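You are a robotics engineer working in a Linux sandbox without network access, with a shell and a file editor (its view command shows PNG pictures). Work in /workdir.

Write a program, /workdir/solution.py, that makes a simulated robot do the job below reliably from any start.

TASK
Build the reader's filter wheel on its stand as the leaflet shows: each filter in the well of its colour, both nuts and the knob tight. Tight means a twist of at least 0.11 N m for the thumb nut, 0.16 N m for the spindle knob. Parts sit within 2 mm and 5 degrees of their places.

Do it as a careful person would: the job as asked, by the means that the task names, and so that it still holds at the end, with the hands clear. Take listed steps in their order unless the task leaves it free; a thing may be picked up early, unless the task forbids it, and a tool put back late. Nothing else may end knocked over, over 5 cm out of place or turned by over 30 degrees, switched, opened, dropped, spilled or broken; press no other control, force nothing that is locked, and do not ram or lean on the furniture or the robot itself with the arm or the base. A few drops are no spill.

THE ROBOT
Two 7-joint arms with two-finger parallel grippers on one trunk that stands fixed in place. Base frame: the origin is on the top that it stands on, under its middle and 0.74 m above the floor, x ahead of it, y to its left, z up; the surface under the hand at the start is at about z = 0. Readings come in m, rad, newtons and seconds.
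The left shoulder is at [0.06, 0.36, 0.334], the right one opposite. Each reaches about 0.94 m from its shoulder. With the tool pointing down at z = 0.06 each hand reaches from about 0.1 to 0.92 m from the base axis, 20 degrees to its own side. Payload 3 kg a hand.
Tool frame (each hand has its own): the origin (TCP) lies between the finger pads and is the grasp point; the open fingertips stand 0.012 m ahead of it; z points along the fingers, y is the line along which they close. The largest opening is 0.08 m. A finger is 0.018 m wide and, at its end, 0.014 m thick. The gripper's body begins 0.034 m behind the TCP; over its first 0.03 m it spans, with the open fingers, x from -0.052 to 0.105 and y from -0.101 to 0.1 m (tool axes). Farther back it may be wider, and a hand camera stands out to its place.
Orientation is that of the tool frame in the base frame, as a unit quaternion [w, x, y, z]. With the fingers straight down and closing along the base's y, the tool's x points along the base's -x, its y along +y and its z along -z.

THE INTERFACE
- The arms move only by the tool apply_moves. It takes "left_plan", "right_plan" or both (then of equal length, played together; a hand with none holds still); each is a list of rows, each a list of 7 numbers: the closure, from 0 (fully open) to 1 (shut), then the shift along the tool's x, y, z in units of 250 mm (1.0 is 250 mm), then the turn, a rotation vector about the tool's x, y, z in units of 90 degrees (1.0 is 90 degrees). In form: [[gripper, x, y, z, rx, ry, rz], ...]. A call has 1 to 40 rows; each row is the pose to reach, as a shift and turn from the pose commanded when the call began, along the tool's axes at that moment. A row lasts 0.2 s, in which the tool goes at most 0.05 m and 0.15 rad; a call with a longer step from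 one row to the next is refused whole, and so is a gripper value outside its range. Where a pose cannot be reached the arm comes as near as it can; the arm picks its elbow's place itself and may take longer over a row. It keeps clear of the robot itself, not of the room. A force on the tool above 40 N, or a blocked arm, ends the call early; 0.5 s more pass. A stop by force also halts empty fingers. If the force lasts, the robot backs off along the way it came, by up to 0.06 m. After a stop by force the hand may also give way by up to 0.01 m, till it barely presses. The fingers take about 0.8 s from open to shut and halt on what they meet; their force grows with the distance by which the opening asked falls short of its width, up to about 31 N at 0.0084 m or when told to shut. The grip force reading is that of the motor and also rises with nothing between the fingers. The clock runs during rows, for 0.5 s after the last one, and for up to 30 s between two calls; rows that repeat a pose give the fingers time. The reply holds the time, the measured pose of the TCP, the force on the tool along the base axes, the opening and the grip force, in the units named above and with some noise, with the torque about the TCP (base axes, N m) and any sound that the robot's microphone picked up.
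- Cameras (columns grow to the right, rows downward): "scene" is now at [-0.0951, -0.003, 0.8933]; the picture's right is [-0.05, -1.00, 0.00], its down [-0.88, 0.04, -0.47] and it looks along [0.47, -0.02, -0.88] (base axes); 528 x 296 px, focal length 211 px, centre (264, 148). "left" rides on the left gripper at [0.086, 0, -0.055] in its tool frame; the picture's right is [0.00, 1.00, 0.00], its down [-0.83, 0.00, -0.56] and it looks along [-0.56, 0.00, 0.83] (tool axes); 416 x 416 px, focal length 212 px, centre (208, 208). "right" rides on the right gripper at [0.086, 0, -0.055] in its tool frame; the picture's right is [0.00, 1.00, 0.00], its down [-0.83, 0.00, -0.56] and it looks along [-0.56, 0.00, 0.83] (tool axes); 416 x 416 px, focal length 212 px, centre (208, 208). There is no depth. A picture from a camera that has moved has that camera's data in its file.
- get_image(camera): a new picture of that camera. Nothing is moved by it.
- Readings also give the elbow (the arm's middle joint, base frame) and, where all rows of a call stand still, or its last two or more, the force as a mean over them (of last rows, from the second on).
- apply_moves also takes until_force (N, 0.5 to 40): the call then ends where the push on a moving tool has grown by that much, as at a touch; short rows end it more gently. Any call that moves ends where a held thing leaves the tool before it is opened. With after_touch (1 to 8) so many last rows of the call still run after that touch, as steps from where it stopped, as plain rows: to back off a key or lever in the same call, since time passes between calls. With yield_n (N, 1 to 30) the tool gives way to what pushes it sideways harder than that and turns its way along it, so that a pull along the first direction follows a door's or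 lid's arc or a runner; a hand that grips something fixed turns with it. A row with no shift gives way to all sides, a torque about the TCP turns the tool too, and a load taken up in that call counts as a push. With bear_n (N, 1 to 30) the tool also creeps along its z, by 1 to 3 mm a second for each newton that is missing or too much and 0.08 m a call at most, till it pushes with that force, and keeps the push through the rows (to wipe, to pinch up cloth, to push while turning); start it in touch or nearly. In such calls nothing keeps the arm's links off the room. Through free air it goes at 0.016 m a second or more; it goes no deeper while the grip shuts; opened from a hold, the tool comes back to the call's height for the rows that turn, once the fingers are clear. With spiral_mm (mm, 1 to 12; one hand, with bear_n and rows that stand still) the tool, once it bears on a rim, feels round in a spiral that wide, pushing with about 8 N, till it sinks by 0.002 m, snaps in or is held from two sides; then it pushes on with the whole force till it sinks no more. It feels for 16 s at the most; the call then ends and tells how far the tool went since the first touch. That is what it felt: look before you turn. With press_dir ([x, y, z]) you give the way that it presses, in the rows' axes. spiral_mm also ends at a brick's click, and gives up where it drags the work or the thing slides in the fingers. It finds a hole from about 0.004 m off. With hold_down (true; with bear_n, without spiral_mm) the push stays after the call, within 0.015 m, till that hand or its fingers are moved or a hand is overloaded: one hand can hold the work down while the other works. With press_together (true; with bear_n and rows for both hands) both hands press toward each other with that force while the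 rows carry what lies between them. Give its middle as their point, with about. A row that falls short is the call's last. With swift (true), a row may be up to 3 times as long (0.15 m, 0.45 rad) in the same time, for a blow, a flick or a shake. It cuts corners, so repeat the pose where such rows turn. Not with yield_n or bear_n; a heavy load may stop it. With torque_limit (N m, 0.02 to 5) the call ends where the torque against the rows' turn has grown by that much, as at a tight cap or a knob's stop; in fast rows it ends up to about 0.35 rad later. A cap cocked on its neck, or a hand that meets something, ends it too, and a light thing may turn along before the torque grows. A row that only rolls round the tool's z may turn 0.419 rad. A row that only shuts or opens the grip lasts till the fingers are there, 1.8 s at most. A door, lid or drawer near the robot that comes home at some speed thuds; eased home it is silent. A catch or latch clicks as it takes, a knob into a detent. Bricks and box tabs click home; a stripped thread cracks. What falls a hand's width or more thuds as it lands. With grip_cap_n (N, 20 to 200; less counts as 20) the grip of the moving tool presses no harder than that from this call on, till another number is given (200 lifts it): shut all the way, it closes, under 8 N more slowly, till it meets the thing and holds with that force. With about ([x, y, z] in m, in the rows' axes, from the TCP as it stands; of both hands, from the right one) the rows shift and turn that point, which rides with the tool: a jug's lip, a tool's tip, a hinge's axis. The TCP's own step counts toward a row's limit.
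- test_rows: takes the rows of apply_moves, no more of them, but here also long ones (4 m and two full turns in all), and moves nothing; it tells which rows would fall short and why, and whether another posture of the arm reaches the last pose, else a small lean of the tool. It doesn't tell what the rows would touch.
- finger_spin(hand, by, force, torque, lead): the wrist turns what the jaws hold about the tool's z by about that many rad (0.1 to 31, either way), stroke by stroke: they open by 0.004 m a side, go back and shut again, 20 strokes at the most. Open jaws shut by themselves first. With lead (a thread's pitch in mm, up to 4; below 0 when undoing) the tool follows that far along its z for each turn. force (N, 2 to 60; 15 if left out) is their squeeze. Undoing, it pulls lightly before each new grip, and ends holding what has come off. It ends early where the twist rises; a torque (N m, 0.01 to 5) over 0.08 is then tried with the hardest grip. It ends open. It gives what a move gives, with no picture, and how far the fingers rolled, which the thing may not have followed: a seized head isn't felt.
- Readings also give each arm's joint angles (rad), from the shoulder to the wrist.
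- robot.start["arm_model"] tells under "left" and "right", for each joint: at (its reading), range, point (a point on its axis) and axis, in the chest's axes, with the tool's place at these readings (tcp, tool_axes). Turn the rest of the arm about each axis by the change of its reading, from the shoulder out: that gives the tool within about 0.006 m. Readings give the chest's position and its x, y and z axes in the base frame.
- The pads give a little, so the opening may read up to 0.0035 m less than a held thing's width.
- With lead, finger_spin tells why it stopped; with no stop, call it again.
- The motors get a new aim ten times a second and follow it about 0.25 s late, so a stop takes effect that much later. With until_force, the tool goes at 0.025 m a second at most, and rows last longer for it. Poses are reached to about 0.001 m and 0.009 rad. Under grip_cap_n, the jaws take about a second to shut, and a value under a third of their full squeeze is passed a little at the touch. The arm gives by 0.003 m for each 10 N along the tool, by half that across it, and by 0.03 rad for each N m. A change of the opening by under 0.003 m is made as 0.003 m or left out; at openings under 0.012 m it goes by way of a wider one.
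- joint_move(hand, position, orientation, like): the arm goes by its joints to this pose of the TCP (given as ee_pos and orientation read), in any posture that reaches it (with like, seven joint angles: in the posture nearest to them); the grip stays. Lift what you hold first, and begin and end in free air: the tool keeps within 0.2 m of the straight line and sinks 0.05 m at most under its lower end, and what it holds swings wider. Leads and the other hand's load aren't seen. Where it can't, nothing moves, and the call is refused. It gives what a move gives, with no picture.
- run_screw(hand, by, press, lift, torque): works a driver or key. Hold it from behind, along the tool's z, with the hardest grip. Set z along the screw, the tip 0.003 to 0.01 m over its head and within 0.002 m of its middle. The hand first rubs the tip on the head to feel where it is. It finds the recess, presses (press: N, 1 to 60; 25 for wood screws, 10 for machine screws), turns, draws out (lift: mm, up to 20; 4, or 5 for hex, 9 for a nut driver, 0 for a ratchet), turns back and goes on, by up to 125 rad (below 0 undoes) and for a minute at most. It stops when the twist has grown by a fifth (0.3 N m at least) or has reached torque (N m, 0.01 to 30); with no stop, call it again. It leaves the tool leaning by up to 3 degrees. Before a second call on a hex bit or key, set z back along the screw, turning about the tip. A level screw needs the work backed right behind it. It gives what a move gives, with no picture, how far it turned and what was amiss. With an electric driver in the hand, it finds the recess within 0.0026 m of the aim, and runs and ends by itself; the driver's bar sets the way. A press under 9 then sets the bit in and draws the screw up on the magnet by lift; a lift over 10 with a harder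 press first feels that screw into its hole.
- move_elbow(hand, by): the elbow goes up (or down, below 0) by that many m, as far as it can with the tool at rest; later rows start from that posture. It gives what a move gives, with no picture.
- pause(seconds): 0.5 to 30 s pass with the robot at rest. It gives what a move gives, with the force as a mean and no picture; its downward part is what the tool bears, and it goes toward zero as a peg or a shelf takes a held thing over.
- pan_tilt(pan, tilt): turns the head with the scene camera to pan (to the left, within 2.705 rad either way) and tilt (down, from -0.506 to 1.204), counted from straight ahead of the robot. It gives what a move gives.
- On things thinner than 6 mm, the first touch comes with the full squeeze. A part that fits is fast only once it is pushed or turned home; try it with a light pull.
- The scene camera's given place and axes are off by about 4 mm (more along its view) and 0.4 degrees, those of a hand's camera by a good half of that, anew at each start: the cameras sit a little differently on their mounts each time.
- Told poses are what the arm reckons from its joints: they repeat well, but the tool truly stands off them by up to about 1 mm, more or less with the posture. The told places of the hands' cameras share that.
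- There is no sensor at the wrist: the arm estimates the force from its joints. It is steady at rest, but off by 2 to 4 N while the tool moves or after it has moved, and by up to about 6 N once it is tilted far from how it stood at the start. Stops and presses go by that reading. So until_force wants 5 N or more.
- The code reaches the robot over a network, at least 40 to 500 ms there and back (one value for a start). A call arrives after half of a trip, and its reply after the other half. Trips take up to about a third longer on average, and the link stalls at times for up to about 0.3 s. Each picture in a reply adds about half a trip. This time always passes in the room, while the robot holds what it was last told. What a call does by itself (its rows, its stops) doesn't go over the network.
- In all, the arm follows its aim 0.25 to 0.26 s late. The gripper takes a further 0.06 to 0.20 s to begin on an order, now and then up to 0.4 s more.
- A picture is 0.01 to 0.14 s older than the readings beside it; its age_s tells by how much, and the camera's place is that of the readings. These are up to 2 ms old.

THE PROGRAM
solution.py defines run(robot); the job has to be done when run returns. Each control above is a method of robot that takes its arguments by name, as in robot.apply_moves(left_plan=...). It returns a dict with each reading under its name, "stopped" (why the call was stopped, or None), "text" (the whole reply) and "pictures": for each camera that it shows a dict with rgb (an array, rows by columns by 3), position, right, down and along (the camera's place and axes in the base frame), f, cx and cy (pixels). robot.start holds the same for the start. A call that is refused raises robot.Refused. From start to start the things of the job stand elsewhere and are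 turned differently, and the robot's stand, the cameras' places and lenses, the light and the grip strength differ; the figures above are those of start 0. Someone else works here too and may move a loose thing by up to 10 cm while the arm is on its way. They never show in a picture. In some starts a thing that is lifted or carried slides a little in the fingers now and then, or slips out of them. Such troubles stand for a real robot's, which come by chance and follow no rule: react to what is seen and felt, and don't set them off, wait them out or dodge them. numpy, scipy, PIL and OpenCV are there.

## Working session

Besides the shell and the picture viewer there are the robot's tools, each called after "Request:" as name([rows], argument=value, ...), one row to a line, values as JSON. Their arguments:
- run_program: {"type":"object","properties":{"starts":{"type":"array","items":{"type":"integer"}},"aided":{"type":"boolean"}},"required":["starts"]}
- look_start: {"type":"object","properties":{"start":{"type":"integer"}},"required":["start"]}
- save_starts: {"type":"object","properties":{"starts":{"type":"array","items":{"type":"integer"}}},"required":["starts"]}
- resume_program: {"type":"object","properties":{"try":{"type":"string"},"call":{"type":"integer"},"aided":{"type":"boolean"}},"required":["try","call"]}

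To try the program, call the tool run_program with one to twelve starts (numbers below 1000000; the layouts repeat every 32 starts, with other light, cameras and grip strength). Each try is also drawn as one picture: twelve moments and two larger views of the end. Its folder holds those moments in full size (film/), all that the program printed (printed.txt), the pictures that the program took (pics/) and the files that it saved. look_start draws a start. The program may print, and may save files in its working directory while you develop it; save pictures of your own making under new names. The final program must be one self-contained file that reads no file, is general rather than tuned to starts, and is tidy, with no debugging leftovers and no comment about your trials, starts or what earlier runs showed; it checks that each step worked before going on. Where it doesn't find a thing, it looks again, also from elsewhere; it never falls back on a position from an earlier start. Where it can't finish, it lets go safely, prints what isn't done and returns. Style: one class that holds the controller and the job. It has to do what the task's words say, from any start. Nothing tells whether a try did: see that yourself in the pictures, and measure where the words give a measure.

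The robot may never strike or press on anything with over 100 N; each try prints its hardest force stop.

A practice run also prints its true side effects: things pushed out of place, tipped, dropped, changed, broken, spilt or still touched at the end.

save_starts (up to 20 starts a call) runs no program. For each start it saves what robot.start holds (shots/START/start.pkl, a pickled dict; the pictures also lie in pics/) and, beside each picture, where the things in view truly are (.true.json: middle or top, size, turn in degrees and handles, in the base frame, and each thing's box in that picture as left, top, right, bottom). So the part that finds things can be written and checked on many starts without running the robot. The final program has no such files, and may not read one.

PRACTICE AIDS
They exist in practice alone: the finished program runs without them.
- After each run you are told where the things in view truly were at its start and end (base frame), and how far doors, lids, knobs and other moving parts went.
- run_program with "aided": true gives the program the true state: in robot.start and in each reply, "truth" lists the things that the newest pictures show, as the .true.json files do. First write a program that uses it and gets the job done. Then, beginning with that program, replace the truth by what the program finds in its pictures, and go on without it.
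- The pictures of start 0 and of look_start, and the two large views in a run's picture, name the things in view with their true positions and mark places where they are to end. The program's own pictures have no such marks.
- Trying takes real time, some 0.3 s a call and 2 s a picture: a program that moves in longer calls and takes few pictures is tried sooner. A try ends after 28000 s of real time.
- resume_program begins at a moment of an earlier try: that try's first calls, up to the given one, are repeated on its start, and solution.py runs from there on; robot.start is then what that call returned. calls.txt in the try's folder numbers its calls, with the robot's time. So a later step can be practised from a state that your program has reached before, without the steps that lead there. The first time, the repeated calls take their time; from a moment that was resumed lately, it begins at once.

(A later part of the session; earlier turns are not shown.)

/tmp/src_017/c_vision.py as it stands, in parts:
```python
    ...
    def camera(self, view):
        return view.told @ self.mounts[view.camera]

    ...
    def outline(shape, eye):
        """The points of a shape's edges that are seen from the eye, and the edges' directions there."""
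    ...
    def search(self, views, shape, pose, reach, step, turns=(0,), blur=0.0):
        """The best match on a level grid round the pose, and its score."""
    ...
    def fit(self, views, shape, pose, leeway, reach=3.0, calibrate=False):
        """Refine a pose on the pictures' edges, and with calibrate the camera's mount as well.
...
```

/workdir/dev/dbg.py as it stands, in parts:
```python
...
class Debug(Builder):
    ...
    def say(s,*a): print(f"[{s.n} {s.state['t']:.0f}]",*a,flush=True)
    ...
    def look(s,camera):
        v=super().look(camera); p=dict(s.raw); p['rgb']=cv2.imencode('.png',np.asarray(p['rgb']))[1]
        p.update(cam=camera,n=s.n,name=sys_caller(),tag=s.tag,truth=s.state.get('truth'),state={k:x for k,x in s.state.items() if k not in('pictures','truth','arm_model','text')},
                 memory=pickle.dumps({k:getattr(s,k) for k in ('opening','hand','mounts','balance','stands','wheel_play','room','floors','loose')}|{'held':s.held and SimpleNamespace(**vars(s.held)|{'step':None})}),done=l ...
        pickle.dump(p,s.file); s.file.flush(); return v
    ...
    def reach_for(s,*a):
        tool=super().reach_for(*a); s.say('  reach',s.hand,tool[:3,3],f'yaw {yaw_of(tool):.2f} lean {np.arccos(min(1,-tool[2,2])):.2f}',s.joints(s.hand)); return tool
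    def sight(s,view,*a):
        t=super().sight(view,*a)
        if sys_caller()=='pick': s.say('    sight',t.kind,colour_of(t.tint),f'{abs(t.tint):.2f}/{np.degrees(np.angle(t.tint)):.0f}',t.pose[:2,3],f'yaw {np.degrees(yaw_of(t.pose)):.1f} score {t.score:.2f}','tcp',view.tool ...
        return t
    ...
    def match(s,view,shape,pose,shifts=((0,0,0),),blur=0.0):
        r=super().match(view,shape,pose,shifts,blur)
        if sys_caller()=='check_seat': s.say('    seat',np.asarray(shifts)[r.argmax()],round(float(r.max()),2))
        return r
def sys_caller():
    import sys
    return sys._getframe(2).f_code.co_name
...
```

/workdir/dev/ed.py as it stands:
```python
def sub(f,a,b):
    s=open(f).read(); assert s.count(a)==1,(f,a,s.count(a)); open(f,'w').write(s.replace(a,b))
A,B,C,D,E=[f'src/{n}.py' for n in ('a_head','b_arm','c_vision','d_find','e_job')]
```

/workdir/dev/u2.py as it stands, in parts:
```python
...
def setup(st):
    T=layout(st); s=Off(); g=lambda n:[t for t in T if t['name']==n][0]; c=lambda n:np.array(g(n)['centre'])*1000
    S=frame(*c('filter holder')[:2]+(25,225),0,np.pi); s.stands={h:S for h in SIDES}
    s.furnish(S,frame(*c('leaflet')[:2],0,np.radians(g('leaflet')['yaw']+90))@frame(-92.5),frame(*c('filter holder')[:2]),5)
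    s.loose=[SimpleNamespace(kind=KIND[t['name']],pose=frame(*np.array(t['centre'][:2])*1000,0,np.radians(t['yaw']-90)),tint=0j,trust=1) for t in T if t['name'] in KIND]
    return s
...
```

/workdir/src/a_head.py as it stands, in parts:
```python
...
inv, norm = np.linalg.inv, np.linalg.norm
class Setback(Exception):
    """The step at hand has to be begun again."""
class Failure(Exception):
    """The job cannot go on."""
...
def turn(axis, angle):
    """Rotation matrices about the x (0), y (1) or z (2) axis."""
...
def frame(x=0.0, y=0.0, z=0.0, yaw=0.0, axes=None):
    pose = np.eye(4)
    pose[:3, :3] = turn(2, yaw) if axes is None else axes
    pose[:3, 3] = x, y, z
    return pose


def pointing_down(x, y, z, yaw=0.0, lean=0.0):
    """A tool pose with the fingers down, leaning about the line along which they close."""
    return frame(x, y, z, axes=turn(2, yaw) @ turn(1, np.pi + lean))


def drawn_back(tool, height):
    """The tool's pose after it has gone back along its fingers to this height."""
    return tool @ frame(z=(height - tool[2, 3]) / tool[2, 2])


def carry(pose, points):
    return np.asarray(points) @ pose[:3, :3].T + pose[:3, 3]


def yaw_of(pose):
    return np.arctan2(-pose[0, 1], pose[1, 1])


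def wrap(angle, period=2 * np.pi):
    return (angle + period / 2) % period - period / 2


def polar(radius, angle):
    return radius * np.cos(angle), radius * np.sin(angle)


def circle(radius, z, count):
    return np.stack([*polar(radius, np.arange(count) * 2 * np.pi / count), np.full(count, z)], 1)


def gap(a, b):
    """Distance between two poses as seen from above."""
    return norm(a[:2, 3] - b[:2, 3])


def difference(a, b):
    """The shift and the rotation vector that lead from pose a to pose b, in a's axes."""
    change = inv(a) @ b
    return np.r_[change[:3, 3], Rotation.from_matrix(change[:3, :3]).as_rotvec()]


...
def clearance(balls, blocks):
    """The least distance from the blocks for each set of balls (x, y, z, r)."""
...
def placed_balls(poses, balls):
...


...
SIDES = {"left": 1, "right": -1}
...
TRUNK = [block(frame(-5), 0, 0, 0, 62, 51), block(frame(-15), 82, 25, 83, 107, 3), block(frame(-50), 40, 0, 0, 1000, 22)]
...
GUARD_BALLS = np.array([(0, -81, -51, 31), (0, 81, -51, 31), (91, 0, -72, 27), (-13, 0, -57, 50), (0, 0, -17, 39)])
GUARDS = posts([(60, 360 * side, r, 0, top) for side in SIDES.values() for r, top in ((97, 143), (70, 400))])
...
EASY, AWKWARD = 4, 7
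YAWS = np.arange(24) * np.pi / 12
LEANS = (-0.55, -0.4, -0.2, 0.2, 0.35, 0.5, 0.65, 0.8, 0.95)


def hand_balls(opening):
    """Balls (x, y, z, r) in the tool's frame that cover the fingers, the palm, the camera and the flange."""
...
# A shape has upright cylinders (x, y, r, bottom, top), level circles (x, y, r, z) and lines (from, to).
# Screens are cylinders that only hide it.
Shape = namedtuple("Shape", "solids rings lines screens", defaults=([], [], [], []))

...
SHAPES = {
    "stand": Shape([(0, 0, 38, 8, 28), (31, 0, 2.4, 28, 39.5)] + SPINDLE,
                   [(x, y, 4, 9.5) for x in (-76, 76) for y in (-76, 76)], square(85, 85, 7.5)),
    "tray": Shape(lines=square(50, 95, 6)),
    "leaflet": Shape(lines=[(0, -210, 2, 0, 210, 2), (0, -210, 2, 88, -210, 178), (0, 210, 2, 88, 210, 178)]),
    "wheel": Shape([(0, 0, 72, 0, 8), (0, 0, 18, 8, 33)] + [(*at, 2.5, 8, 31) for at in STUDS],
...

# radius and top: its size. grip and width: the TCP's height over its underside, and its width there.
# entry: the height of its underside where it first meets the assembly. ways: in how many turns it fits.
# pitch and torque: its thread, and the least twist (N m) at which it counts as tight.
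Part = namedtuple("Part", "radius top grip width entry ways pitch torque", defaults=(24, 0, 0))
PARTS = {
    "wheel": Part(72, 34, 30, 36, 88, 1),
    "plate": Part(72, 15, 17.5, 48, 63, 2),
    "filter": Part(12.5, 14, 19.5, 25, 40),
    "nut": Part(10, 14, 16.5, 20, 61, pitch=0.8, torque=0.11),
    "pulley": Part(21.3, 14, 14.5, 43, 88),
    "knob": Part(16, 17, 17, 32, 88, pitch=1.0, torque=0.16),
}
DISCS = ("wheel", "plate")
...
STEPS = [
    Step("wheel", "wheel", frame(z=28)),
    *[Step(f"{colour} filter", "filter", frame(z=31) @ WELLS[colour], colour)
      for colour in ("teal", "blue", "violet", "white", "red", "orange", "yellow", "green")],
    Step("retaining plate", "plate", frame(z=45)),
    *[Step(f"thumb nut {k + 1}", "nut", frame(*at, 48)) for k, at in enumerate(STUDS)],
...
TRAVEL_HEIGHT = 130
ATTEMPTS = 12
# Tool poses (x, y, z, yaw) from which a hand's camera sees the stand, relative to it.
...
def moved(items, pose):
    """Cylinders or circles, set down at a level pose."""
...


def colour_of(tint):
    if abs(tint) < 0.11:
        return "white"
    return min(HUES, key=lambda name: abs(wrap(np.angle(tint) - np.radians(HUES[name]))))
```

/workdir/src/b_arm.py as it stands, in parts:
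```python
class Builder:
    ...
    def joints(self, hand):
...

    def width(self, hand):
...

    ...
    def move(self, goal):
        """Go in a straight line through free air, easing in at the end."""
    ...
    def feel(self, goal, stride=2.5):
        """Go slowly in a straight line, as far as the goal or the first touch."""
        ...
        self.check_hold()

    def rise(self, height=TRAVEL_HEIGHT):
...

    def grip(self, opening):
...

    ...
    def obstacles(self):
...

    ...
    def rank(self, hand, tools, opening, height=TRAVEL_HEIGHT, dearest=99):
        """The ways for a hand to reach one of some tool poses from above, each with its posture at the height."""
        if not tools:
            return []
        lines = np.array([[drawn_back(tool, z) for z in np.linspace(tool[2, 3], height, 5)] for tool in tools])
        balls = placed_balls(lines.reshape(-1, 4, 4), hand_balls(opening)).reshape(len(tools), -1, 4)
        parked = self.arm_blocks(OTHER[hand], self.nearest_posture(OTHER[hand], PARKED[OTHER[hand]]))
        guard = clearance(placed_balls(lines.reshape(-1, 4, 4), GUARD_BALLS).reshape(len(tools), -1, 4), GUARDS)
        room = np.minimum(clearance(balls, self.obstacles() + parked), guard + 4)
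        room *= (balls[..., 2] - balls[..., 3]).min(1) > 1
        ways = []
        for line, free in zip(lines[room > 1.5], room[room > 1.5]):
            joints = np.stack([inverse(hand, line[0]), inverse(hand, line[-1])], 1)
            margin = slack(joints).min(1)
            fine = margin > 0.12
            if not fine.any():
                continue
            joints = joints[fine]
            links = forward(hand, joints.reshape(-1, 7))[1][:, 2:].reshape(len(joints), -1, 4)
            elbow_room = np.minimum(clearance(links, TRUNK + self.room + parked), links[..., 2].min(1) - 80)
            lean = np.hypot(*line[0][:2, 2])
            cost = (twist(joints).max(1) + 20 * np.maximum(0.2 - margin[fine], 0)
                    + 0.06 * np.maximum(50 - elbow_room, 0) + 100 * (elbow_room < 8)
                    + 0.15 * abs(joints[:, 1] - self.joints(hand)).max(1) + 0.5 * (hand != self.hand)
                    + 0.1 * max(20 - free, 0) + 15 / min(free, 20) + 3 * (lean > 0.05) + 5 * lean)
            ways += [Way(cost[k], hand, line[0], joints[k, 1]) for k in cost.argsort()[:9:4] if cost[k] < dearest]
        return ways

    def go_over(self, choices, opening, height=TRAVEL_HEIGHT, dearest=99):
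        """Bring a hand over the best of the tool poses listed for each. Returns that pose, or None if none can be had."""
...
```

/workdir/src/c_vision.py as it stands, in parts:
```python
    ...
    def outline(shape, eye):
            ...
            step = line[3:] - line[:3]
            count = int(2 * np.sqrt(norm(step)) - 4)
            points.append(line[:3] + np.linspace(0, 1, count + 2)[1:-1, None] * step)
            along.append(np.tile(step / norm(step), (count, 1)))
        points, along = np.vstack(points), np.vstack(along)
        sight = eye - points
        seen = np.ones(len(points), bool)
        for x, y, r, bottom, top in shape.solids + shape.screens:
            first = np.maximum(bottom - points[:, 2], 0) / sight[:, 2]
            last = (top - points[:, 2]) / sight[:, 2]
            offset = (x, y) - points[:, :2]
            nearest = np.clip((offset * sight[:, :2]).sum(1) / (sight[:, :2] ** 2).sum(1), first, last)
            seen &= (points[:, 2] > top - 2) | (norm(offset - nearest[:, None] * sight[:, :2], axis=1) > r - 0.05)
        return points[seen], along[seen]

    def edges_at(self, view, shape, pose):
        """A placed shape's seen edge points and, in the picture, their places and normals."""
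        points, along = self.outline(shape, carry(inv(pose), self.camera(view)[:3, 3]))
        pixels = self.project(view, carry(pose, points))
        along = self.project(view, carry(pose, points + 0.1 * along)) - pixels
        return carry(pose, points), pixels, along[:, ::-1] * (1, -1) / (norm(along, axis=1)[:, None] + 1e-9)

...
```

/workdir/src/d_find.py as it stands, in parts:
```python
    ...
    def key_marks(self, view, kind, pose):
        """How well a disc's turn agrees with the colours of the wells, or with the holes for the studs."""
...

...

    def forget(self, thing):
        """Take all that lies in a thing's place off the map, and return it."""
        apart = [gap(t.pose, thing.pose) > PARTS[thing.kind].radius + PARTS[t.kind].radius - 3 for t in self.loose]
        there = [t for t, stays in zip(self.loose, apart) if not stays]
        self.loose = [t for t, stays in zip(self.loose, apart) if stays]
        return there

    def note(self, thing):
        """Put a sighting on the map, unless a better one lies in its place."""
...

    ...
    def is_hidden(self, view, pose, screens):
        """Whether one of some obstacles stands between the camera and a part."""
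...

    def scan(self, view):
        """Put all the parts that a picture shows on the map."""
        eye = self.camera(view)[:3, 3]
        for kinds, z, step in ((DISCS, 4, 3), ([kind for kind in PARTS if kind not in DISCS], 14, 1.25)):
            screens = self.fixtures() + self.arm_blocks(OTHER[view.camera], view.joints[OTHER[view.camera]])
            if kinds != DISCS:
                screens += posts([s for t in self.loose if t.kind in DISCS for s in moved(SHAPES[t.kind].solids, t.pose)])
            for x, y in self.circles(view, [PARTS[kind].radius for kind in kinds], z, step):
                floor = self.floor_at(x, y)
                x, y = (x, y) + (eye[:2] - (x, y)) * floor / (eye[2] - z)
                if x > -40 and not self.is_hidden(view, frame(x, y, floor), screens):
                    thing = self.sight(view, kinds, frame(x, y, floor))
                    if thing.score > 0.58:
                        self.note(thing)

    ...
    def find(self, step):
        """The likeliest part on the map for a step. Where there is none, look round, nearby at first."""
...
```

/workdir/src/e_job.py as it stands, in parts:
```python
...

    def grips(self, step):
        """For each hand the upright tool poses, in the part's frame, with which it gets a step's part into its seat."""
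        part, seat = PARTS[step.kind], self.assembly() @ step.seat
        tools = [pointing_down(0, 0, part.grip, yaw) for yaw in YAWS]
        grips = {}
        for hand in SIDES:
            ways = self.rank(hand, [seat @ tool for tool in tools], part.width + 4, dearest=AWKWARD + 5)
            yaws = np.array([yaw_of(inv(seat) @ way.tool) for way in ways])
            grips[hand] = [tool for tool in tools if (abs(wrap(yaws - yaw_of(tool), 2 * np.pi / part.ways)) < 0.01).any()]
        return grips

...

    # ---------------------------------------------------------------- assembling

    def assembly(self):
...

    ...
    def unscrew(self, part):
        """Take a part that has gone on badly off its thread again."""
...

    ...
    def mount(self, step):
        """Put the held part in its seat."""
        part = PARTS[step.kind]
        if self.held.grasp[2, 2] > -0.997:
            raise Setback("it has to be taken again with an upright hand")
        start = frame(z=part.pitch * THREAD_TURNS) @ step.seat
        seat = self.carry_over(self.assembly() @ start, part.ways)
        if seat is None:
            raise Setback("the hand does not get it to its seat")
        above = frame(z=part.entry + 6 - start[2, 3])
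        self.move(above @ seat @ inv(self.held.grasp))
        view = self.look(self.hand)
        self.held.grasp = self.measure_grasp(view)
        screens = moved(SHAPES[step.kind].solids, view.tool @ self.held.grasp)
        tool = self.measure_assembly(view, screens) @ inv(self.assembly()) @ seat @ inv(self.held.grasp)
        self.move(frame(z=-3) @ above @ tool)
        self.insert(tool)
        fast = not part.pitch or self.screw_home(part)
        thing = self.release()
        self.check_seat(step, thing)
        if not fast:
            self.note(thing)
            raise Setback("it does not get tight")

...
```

```bash
cd /workdir && grep -h "reach" runs/019_*/printed.txt | grep -v "lean 0.00" | cut -c1-130; python3 - <<'EOF'
exec(open('dev/ed.py').read())
sub(A,'''def drawn_back(''','''def slanting(side, offset, z, lean):
    """A leaning tool pose that comes from a side (an angle), and stands off the origin to that side."""
    return pointing_down(*polar(offset, side), z, side + np.pi * (lean < 0), lean)


def drawn_back(''')
sub(A,'''LEANS = (-0.55, -0.4, -0.2, 0.2, 0.35, 0.5, 0.65, 0.8, 0.95)
''','''# The hand's leans over the bench; from the first to the last it turns by nearly a right angle.
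LEANS = (-0.55, -0.4, -0.2, 0.2, 0.35, 0.5, 0.65, 0.8, 0.95)
''')
sub(A,'''# Screens are cylinders that only hide it.
Shape = namedtuple("Shape", "solids rings lines screens", defaults=([], [], [], []))''','''# Screens are cylinders that only hide it. Its lie is its pose in the level frame of its place.
Shape = namedtuple("Shape", "solids rings lines screens lie", defaults=([], [], [], [], np.eye(4)))''')
sub(A,'"knob": Part(16, 17, 17,','"knob": Part(16, 19, 17,')
sub(A,'''
# radius and top: its size.''','''# What shows besides once a small part has fallen over.
UNDERSIDES = {
    "filter": Shape(rings=[(0, 0, 9.6, 0.8)]),
    "nut": Shape([(0, 0, 6.5, 0, 3.8)], [(0, 0, 2.9, 0)]),
    "pulley": Shape(rings=[(0, 0, 5.6, 0)]),
    "knob": Shape([(0, 0, 7, 0, 5.5)], [(0, 0, 3, 0)]),
}
# How a part may lie, in quarter turns from upright. On its side, its top points along x.
UPRIGHT, SIDEWAYS, INVERTED = 0, 1, 2

# radius and top: its size.''')
sub(A,'ATTEMPTS = 12','ATTEMPTS = 16')
sub(A,'''def colour_of(''','''def shape_of(kind, tip):
    """A part's shape as it lies."""
    shape, part = SHAPES[kind], PARTS[kind]
    if tip == UPRIGHT:
        return shape
    middle = frame(z=part.radius if tip == SIDEWAYS else part.top / 2, axes=turn(1, tip * np.pi / 2))
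    return Shape(shape.solids + UNDERSIDES[kind].solids, shape.rings + UNDERSIDES[kind].rings,
                 lie=middle @ frame(z=-part.top / 2))


def flat_tips(kind):
    """The ways in which a part lies on a face that can be told apart."""
    return (UPRIGHT, INVERTED) if PARTS[kind].pitch else (UPRIGHT,)


def tipping_grip(part, tip, side, lean):
    """A slanting grip whose fingertips keep off both the part's lowest face and the one ahead of them."""
    if tip == SIDEWAYS:
        return slanting(side, 15 - part.top / 2, max(part.radius, 16.5), lean)
    return slanting(side, max(15 - part.radius, 0), 16.5, lean)


def colour_of(''')
sub(B,"zip(lines[room > 1.5], room[room > 1.5])","zip(lines[room > 0.7], room[room > 0.7])")
sub(C,'''            first = np.maximum(bottom - points[:, 2], 0) / sight[:, 2]
            last = (top - points[:, 2]) / sight[:, 2]
            offset = (x, y) - points[:, :2]
            nearest = np.clip((offset * sight[:, :2]).sum(1) / (sight[:, :2] ** 2).sum(1), first, last)
            seen &= (points[:, 2] > top - 2) | (norm(offset - nearest[:, None] * sight[:, :2], axis=1) > r - 0.05)
''','''            first, last = np.sort(np.maximum(([[bottom], [top]] - points[:, 2]) / sight[:, 2], 0), axis=0)
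            offset = (x, y) - points[:, :2]
            nearest = np.clip((offset * sight[:, :2]).sum(1) / (sight[:, :2] ** 2).sum(1), first, last)
            beyond = np.where(sight[:, 2] > 0, points[:, 2] > top - 2, points[:, 2] < bottom + 2)
            seen &= beyond | (norm(offset - nearest[:, None] * sight[:, :2], axis=1) > r - 0.05)
''')
sub(C,'''        points, along = self.outline(shape, carry(inv(pose),''','''        pose = pose @ shape.lie
        points, along = self.outline(shape, carry(inv(pose),''')
s=open(D).read()
a=s.index('    def sight('); b=s.index('    def forget(')
s=s[:a]+'''    def sight(self, view, forms, guess, turn_known=False):
        """The part in one of these forms (kind, tip) that best fits the picture near a pose."""
        found = []
        for kind, tip in forms:
            grid = (6, 1)
            if kind in DISCS or tip == SIDEWAYS:
                grid = (6, 2, np.radians(np.arange(-21, 22, 3)) if kind in DISCS or turn_known else YAWS, 1.0)
            pose = self.search([view], shape_of(kind, tip), guess, *grid)[0]
            leeway = (3, 3, 0, 0, 0, 0.1 * (len(grid) > 2))
            pose = self.fit([view], shape_of(kind, tip), pose, leeway, reach=2.0)
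            found.append((self.match(view, shape_of(kind, tip), pose)[0], kind, tip, pose, leeway))
        score, kind, tip, pose, leeway = max(found, key=lambda item: item[0])
        shape, tint = shape_of(kind, tip), 0j
        if kind in DISCS and not turn_known:
            pose = max((pose @ frame(yaw=k * np.pi / 4) for k in range(8)), key=lambda p: self.key_marks(view, kind, p))
            pose = self.fit([view], shape, pose, leeway, reach=2.0)
            score = self.match(view, shape, pose)[0]
        eye = carry(inv(pose @ shape.lie), self.camera(view)[:3, 3])
        if kind == "filter":
            wall = circle(12.5, 8, 48)
            wall = wall[wall[:, :2] @ eye[:2] > 7 * norm(eye[:2])]
            tint = max((self.tint(view, carry(pose @ shape.lie, points)) for points in (circle(11, 14, 32), wall)), key=abs)
        return SimpleNamespace(kind=kind, tip=tip, pose=pose, tint=tint, score=score, trust=score - norm(eye) / 1000)

'''+s[b:]
open(D,'w').write(s)
sub(D,"thing = self.sight(view, kinds, frame(x, y, floor))","thing = self.sight(view, [(kind, UPRIGHT) for kind in kinds], frame(x, y, floor))")
s=open(E).read()
a=s.index('    def grips('); b=s.index('    # ---------------------------------------------------------------- assembling')
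s=s[:a]+'''    def grips(self, step, tip):
        """For each hand the tool poses, in the frame of a part's place, that get it to its seat or a turn nearer to upright."""
        part, seat = PARTS[step.kind], self.assembly() @ step.seat
        if tip != UPRIGHT:
            sides = YAWS if tip == INVERTED else (0,) if INVERTED in flat_tips(step.kind) else (0, np.pi)
            return dict.fromkeys(SIDES, [tipping_grip(part, tip, side, LEANS[k]) for side in sides for k in (0, -1)])
        tools = [pointing_down(0, 0, part.grip, yaw) for yaw in YAWS]
        grips = {}
        for hand in SIDES:
            ways = self.rank(hand, [seat @ tool for tool in tools], part.width + 4, dearest=AWKWARD + 5)
            yaws = np.array([yaw_of(inv(seat) @ way.tool) for way in ways])
            grips[hand] = [tool for tool in tools if (abs(wrap(yaws - yaw_of(tool), 2 * np.pi / part.ways)) < 0.01).any()]
        return grips

    def reach_for(self, step, thing):
        """Bring a hand over a part. Returns the tool's pose for the grip, and whether that grip gets the part on."""
        part, pose = PARTS[step.kind], thing.pose
        opening = part.width + (14 if pose[2, 3] < 20 else 6)
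        sides = (0, np.pi) if thing.tip == SIDEWAYS else YAWS
        low = part.grip + 1 if step.kind in DISCS else max(17.5, part.radius * (thing.tip == SIDEWAYS))
        upright = [pointing_down(0, 0, low if thing.tip else part.grip, yaw) for yaw in sides]
        tiers = [(self.grips(step, thing.tip), opening, 99 if thing.tip else AWKWARD)]
        # A hand that cannot come nearer takes the part farther out on its fingertips, or sweeps it in with one of them.
        for offset, aside in ((3, 0), (7, 0), (10, 0), (6, 38 - part.width / 2), (10, 38 - part.width / 2)):
            tools = [slanting(side, offset, low, lean) @ frame(y=y)
                     for side in sides for lean in LEANS if abs(lean) > offset / 20 for y in {aside, -aside}]
            tiers.append((dict.fromkeys(SIDES, upright + tools), 80 if aside else opening, 99))
        for tier, (grips, opening, dearest) in enumerate(tiers):
            tool = self.go_over({hand: [pose @ tool for tool in grips[hand]] for hand in SIDES}, opening, dearest=dearest)
            if tool is not None:
                self.opening[self.hand] = opening
                return tool, tier == 0
        raise Setback("no hand gets at it")

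    def close_in(self, step, thing, tool):
        """Go down to a part, looking again on the way in case it has been moved. Returns the last sighting."""
        kinds = [kind for kind in PARTS if (kind in DISCS) == (step.kind in DISCS)]
        forms = {(step.kind, tip) for tip in (*flat_tips(step.kind), thing.tip)} | {(kind, UPRIGHT) for kind in kinds}
        for stage, height in enumerate((TRAVEL_HEIGHT, tool[2, 3] + 24, tool[2, 3])):
            if stage == 1:
                self.move(drawn_back(tool, height))
            elif stage == 2:
                self.feel(tool, stride=5)
                forms = {form for form in forms if form[0] == step.kind}
            view = self.look(self.hand)
            if self.is_hidden(view, thing.pose, TRUNK):
                continue
            seen = self.sight(view, sorted(forms), thing.pose, turn_known=stage > 0)
            if seen.score < 0.35 or gap(seen.pose, thing.pose) > (3 if stage == 2 else 7):
                self.scan(view)
                raise Setback("it is not where it was")
            seen.tint = max(seen.tint, thing.tint, key=abs)
            if seen.kind != step.kind or step.colour not in (None, colour_of(seen.tint)):
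                self.note(seen)
                raise Setback("from nearby it is another part")
            swing = difference(thing.pose, seen.pose)[5] if seen.tip == SIDEWAYS else 0
            if INVERTED not in flat_tips(step.kind):
                swing = wrap(swing, np.pi)
            if seen.tip != thing.tip or abs(swing) > 0.3:
                self.note(seen)
                raise Setback("it lies another way than it seemed")
            tool = frame(*seen.pose[:2, 3], yaw=swing) @ frame(*-thing.pose[:2, 3]) @ tool
            thing = seen
            if stage == 0:
                self.scan(view)
                self.forget(thing)
                if clearance(placed_balls(tool[None], hand_balls(self.opening[self.hand])), self.obstacles()) < 0.5:
                    self.note(thing)
                    raise Setback("something is in the way")
        if abs(self.pose(self.hand)[2, 3] - tool[2, 3]) > 2:
            self.note(thing)
            raise Setback("the fingers met something")
        return thing

    def pick(self, step):
        """Take a step's part and lift it."""
        thing, part = self.find(step), PARTS[step.kind]
        self.forget(thing)
        tool, suited = self.reach_for(step, thing)
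        thing = self.close_in(step, thing, tool)
        grasp, tip, opening = inv(self.pose(self.hand)) @ thing.pose, thing.tip, self.opening[self.hand]
        grasp[1, 3] = 0
        self.grip(0)
        if abs(self.width(self.hand) - part.width + 1) > 2.5:
            self.grip(opening)
            raise Setback("the fingers did not get it")
        if part.pitch and tip == UPRIGHT and thing.pose[2, 3] > 20:
            self.unscrew(part)
        if tip != UPRIGHT and suited:
            tip -= 1
            grasp = inv(tipping_grip(part, tip, np.pi, LEANS[0 if tool[2, 0] > 0 else -1]))
        self.held = SimpleNamespace(step=step, kind=step.kind, tip=tip, tint=thing.tint, grasp=grasp)
        self.rise()

    def carry_over(self, places):
        """Bring the held part over one of some poses. Returns that pose, or None."""
        tools = [place @ inv(self.held.grasp) for place in places]
        tool = self.go_over({self.hand: tools}, PARTS[self.held.kind].width + 4)
        return None if tool is None else tool @ self.held.grasp

    def release(self):
        """Let go of the held part and go up. Returns a sighting of where it was left."""
        held, self.held = self.held, None
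        pose = self.pose(self.hand) @ held.grasp
        self.grip(PARTS[held.kind].width + 4.5)
        self.rise()
        return SimpleNamespace(kind=held.kind, tip=held.tip, pose=frame(*pose[:3, 3], yaw_of(pose)), tint=held.tint, trust=1)

    def set_down(self):
        """Put the held part on a free spot of the bench from which it is easily got on."""
        part, tip = PARTS[self.held.kind], self.held.tip
        grips = self.grips(self.held.step, tip)

        def is_handy(place):
            return any(self.rank(hand, [place @ tool for tool in tools], part.width + 14, dearest=EASY + 8 * bool(tip))
                       for hand, tools in grips.items())

        spots = np.array([(x, y, 10, part.radius) for x in range(180, 540, 30) for y in range(-480, 481, 30)])
        free = clearance(spots[:, None], self.obstacles())
        cost = norm(spots[:, :2] - self.pose(self.hand)[:2, 3], axis=1) + 10 * np.maximum(35 - free, 0)
        for x, y, *_ in spots[free > 8][cost[free > 8].argsort()]:
            places = [frame(x, y, 0, yaw) for yaw in YAWS[::2]]
            places = list(filter(is_handy, places)) if tip == SIDEWAYS else places * is_handy(places[0])
            spot = self.carry_over(places)
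            if spot is not None:
                tool = spot @ inv(self.held.grasp)
                self.move(drawn_back(tool, tool[2, 3] + 20))
                self.feel(tool)
                thing = self.release()
                thing.pose[2, 3] = 0
                self.note(thing)
                return
        raise Failure("there is no free spot to put the part down")

'''+s[b:]
open(E,'w').write(s)
sub(E,"if self.held.grasp[2, 2] > -0.997:","if self.held.tip != UPRIGHT or self.held.grasp[2, 2] > -0.997:")
sub(E,"self.carry_over(self.assembly() @ start, part.ways)","self.carry_over([self.assembly() @ start @ frame(yaw=yaw) for yaw in YAWS[::len(YAWS) // part.ways]])")
s=open('dev/dbg.py').read()
s=s.replace("tool=super().reach_for(*a); s.say('  reach',s.hand,tool[:3,3],f'yaw {yaw_of(tool):.2f} lean {np.arccos(min(1,-tool[2,2])):.2f}',s.joints(s.hand)); return tool","tool,ok=super().reach_for(*a); s.say('  reach',s.hand,tool[:3,3],f'yaw {yaw_of(tool):.2f} lean {np.arcsin(tool[2,0]):.2f} tip {a[1].tip} {ok} op {s.opening[s.hand]}',s.joints(s.hand)); return tool,ok")
s=s.replace("def sight(s,view,*a):\n        t=super().sight(view,*a)","def sight(s,view,*a,**k):\n        t=super().sight(view,*a,**k)").replace("=='pick': s.say('    sight',t.kind,","=='close_in': s.say('    sight',t.kind,t.tip,")
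s=s.replace("if sys_caller()=='close_in': s.say('    sight'","if sys_caller()=='close_in': s.say('    sight'")
open('dev/dbg.py','w').write(s)
EOF
cat > dev/x9.py <<'EOF'
exec(open('dev/u2.py').read().split("if __name__")[0])
for st,kind in ((6,'filter'),):
  s=setup(st); s.done=STEPS[:3]; s.loose=[]; s.check_hold=lambda:None; s.play=lambda *a,**k:None
  step=[t for t in STEPS if t.kind==kind][0]
  for R in (98,102,106,110):
    out=[]
    for az in (-45,-20,0,25,50,70):
        p=frame(60+R*np.cos(np.radians(az)),-360+R*np.sin(np.radians(az)))
        if clearance(np.array([[(*p[:2,3],7,10)]]),s.obstacles())[0]<=2: out.append('-'); continue
        try:
            t,ok=s.reach_for(step,SimpleNamespace(pose=p,tip=0)); g=clearance(placed_balls(t[None],GUARD_BALLS),GUARDS)[0]
            out.append(f'{az}:{s.hand[0]}{np.arcsin(t[2,0]):.2f}/{gap(t,p):.1f}/{g:.0f}')
        except Setback: out.append(f'{az}:FAIL')
    print(st,R,*out,flush=True)
EOF
time python3 dev/x9.py
```

```text
[60 120]   reach right [ 349.66 -430.73   17.5 ] yaw 2.88 lean 0.20 [-0.17 -0.15 -0.08  2.84 -0.01  0.65 -3.12]
[131 213]   reach left [ 215.45 -295.89   17.5 ] yaw -2.88 lean 0.20 [ 0.63  0.81  0.75  1.69 -0.42  0.87 -1.39]
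[166 266]   reach left [ 227.69 -365.98   17.5 ] yaw -2.62 lean 0.20 [ 0.98  0.85  0.4   1.41 -0.13  0.89 -1.3 ]
[140 205]   reach left [ 319.63 -329.58   17.5 ] yaw -1.31 lean 0.20 [ 1.14  0.67  0.07  1.7  -0.04  0.58 -0.09]
[193 277]   reach left [ 133.71 -206.98   17.5 ] yaw -2.62 lean 0.20 [ 1.26  0.34  0.12  2.22  0.29  0.54 -1.49]
[301 474]   reach left [ 166.48 -253.99   17.5 ] yaw -1.83 lean 0.40 [ 0.76  0.41  0.56  2.34 -0.03  0.11 -0.56]
[40 85]   reach right [315.97 279.91  37.5 ] yaw 1.30 lean 0.20 [ 1.11  0.56  0.08  1.9  -0.04  0.49 -0.09]
[214 288]   reach right [ 106.62 -230.69   17.5 ] yaw 1.31 lean 0.95 [ 0.86  0.27  0.41  2.4  -0.1   1.45  0.07]
[252 344]   reach left [  20.24 -123.54   17.5 ] yaw 2.62 lean 0.40 [ 1.46  0.32  0.02  2.19  0.41  0.91 -2.48]
[285 384]   reach left [227.91 554.78  18.5 ] yaw -0.12 lean 0.65 [ 0.62  0.06 -1.08  2.63 -0.33  1.07 -0.34]
[355 550]   reach right [86.39 24.14 17.5 ] yaw 0.79 lean 0.65 [1.26 0.37 0.   2.12 0.3  1.26 0.3 ]
[97 170]   reach left [ 220.92 -355.38   17.5 ] yaw -2.36 lean 0.40 [ 0.62  0.83  0.72  1.7  -0.23  0.62 -1.06]
6 98 -45:FAIL -20:FAIL 0:FAIL 25:FAIL 50:r0.95/27.4/-3 70:r0.95/27.4/-3
6 102 -45:r0.95/27.4/-0 -20:r0.95/26.2/-3 0:r0.95/27.4/-0 25:FAIL 50:r0.95/26.2/-3 70:r0.95/26.2/-2
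6 106 -45:r0.95/27.4/-0 -20:r0.95/26.2/1 0:r0.95/26.2/0 25:r0.80/27.4/-1 50:r0.95/26.2/-2 70:r0.95/26.2/1
6 110 -45:r0.95/26.2/-1 -20:r0.95/10.0/-2 0:r0.95/10.0/-2 25:r0.80/26.2/-0 50:r0.95/10.0/-2 70:r0.95/10.0/-2
real	1m0.025s
user	0m59.288s
sys	0m0.795s
```

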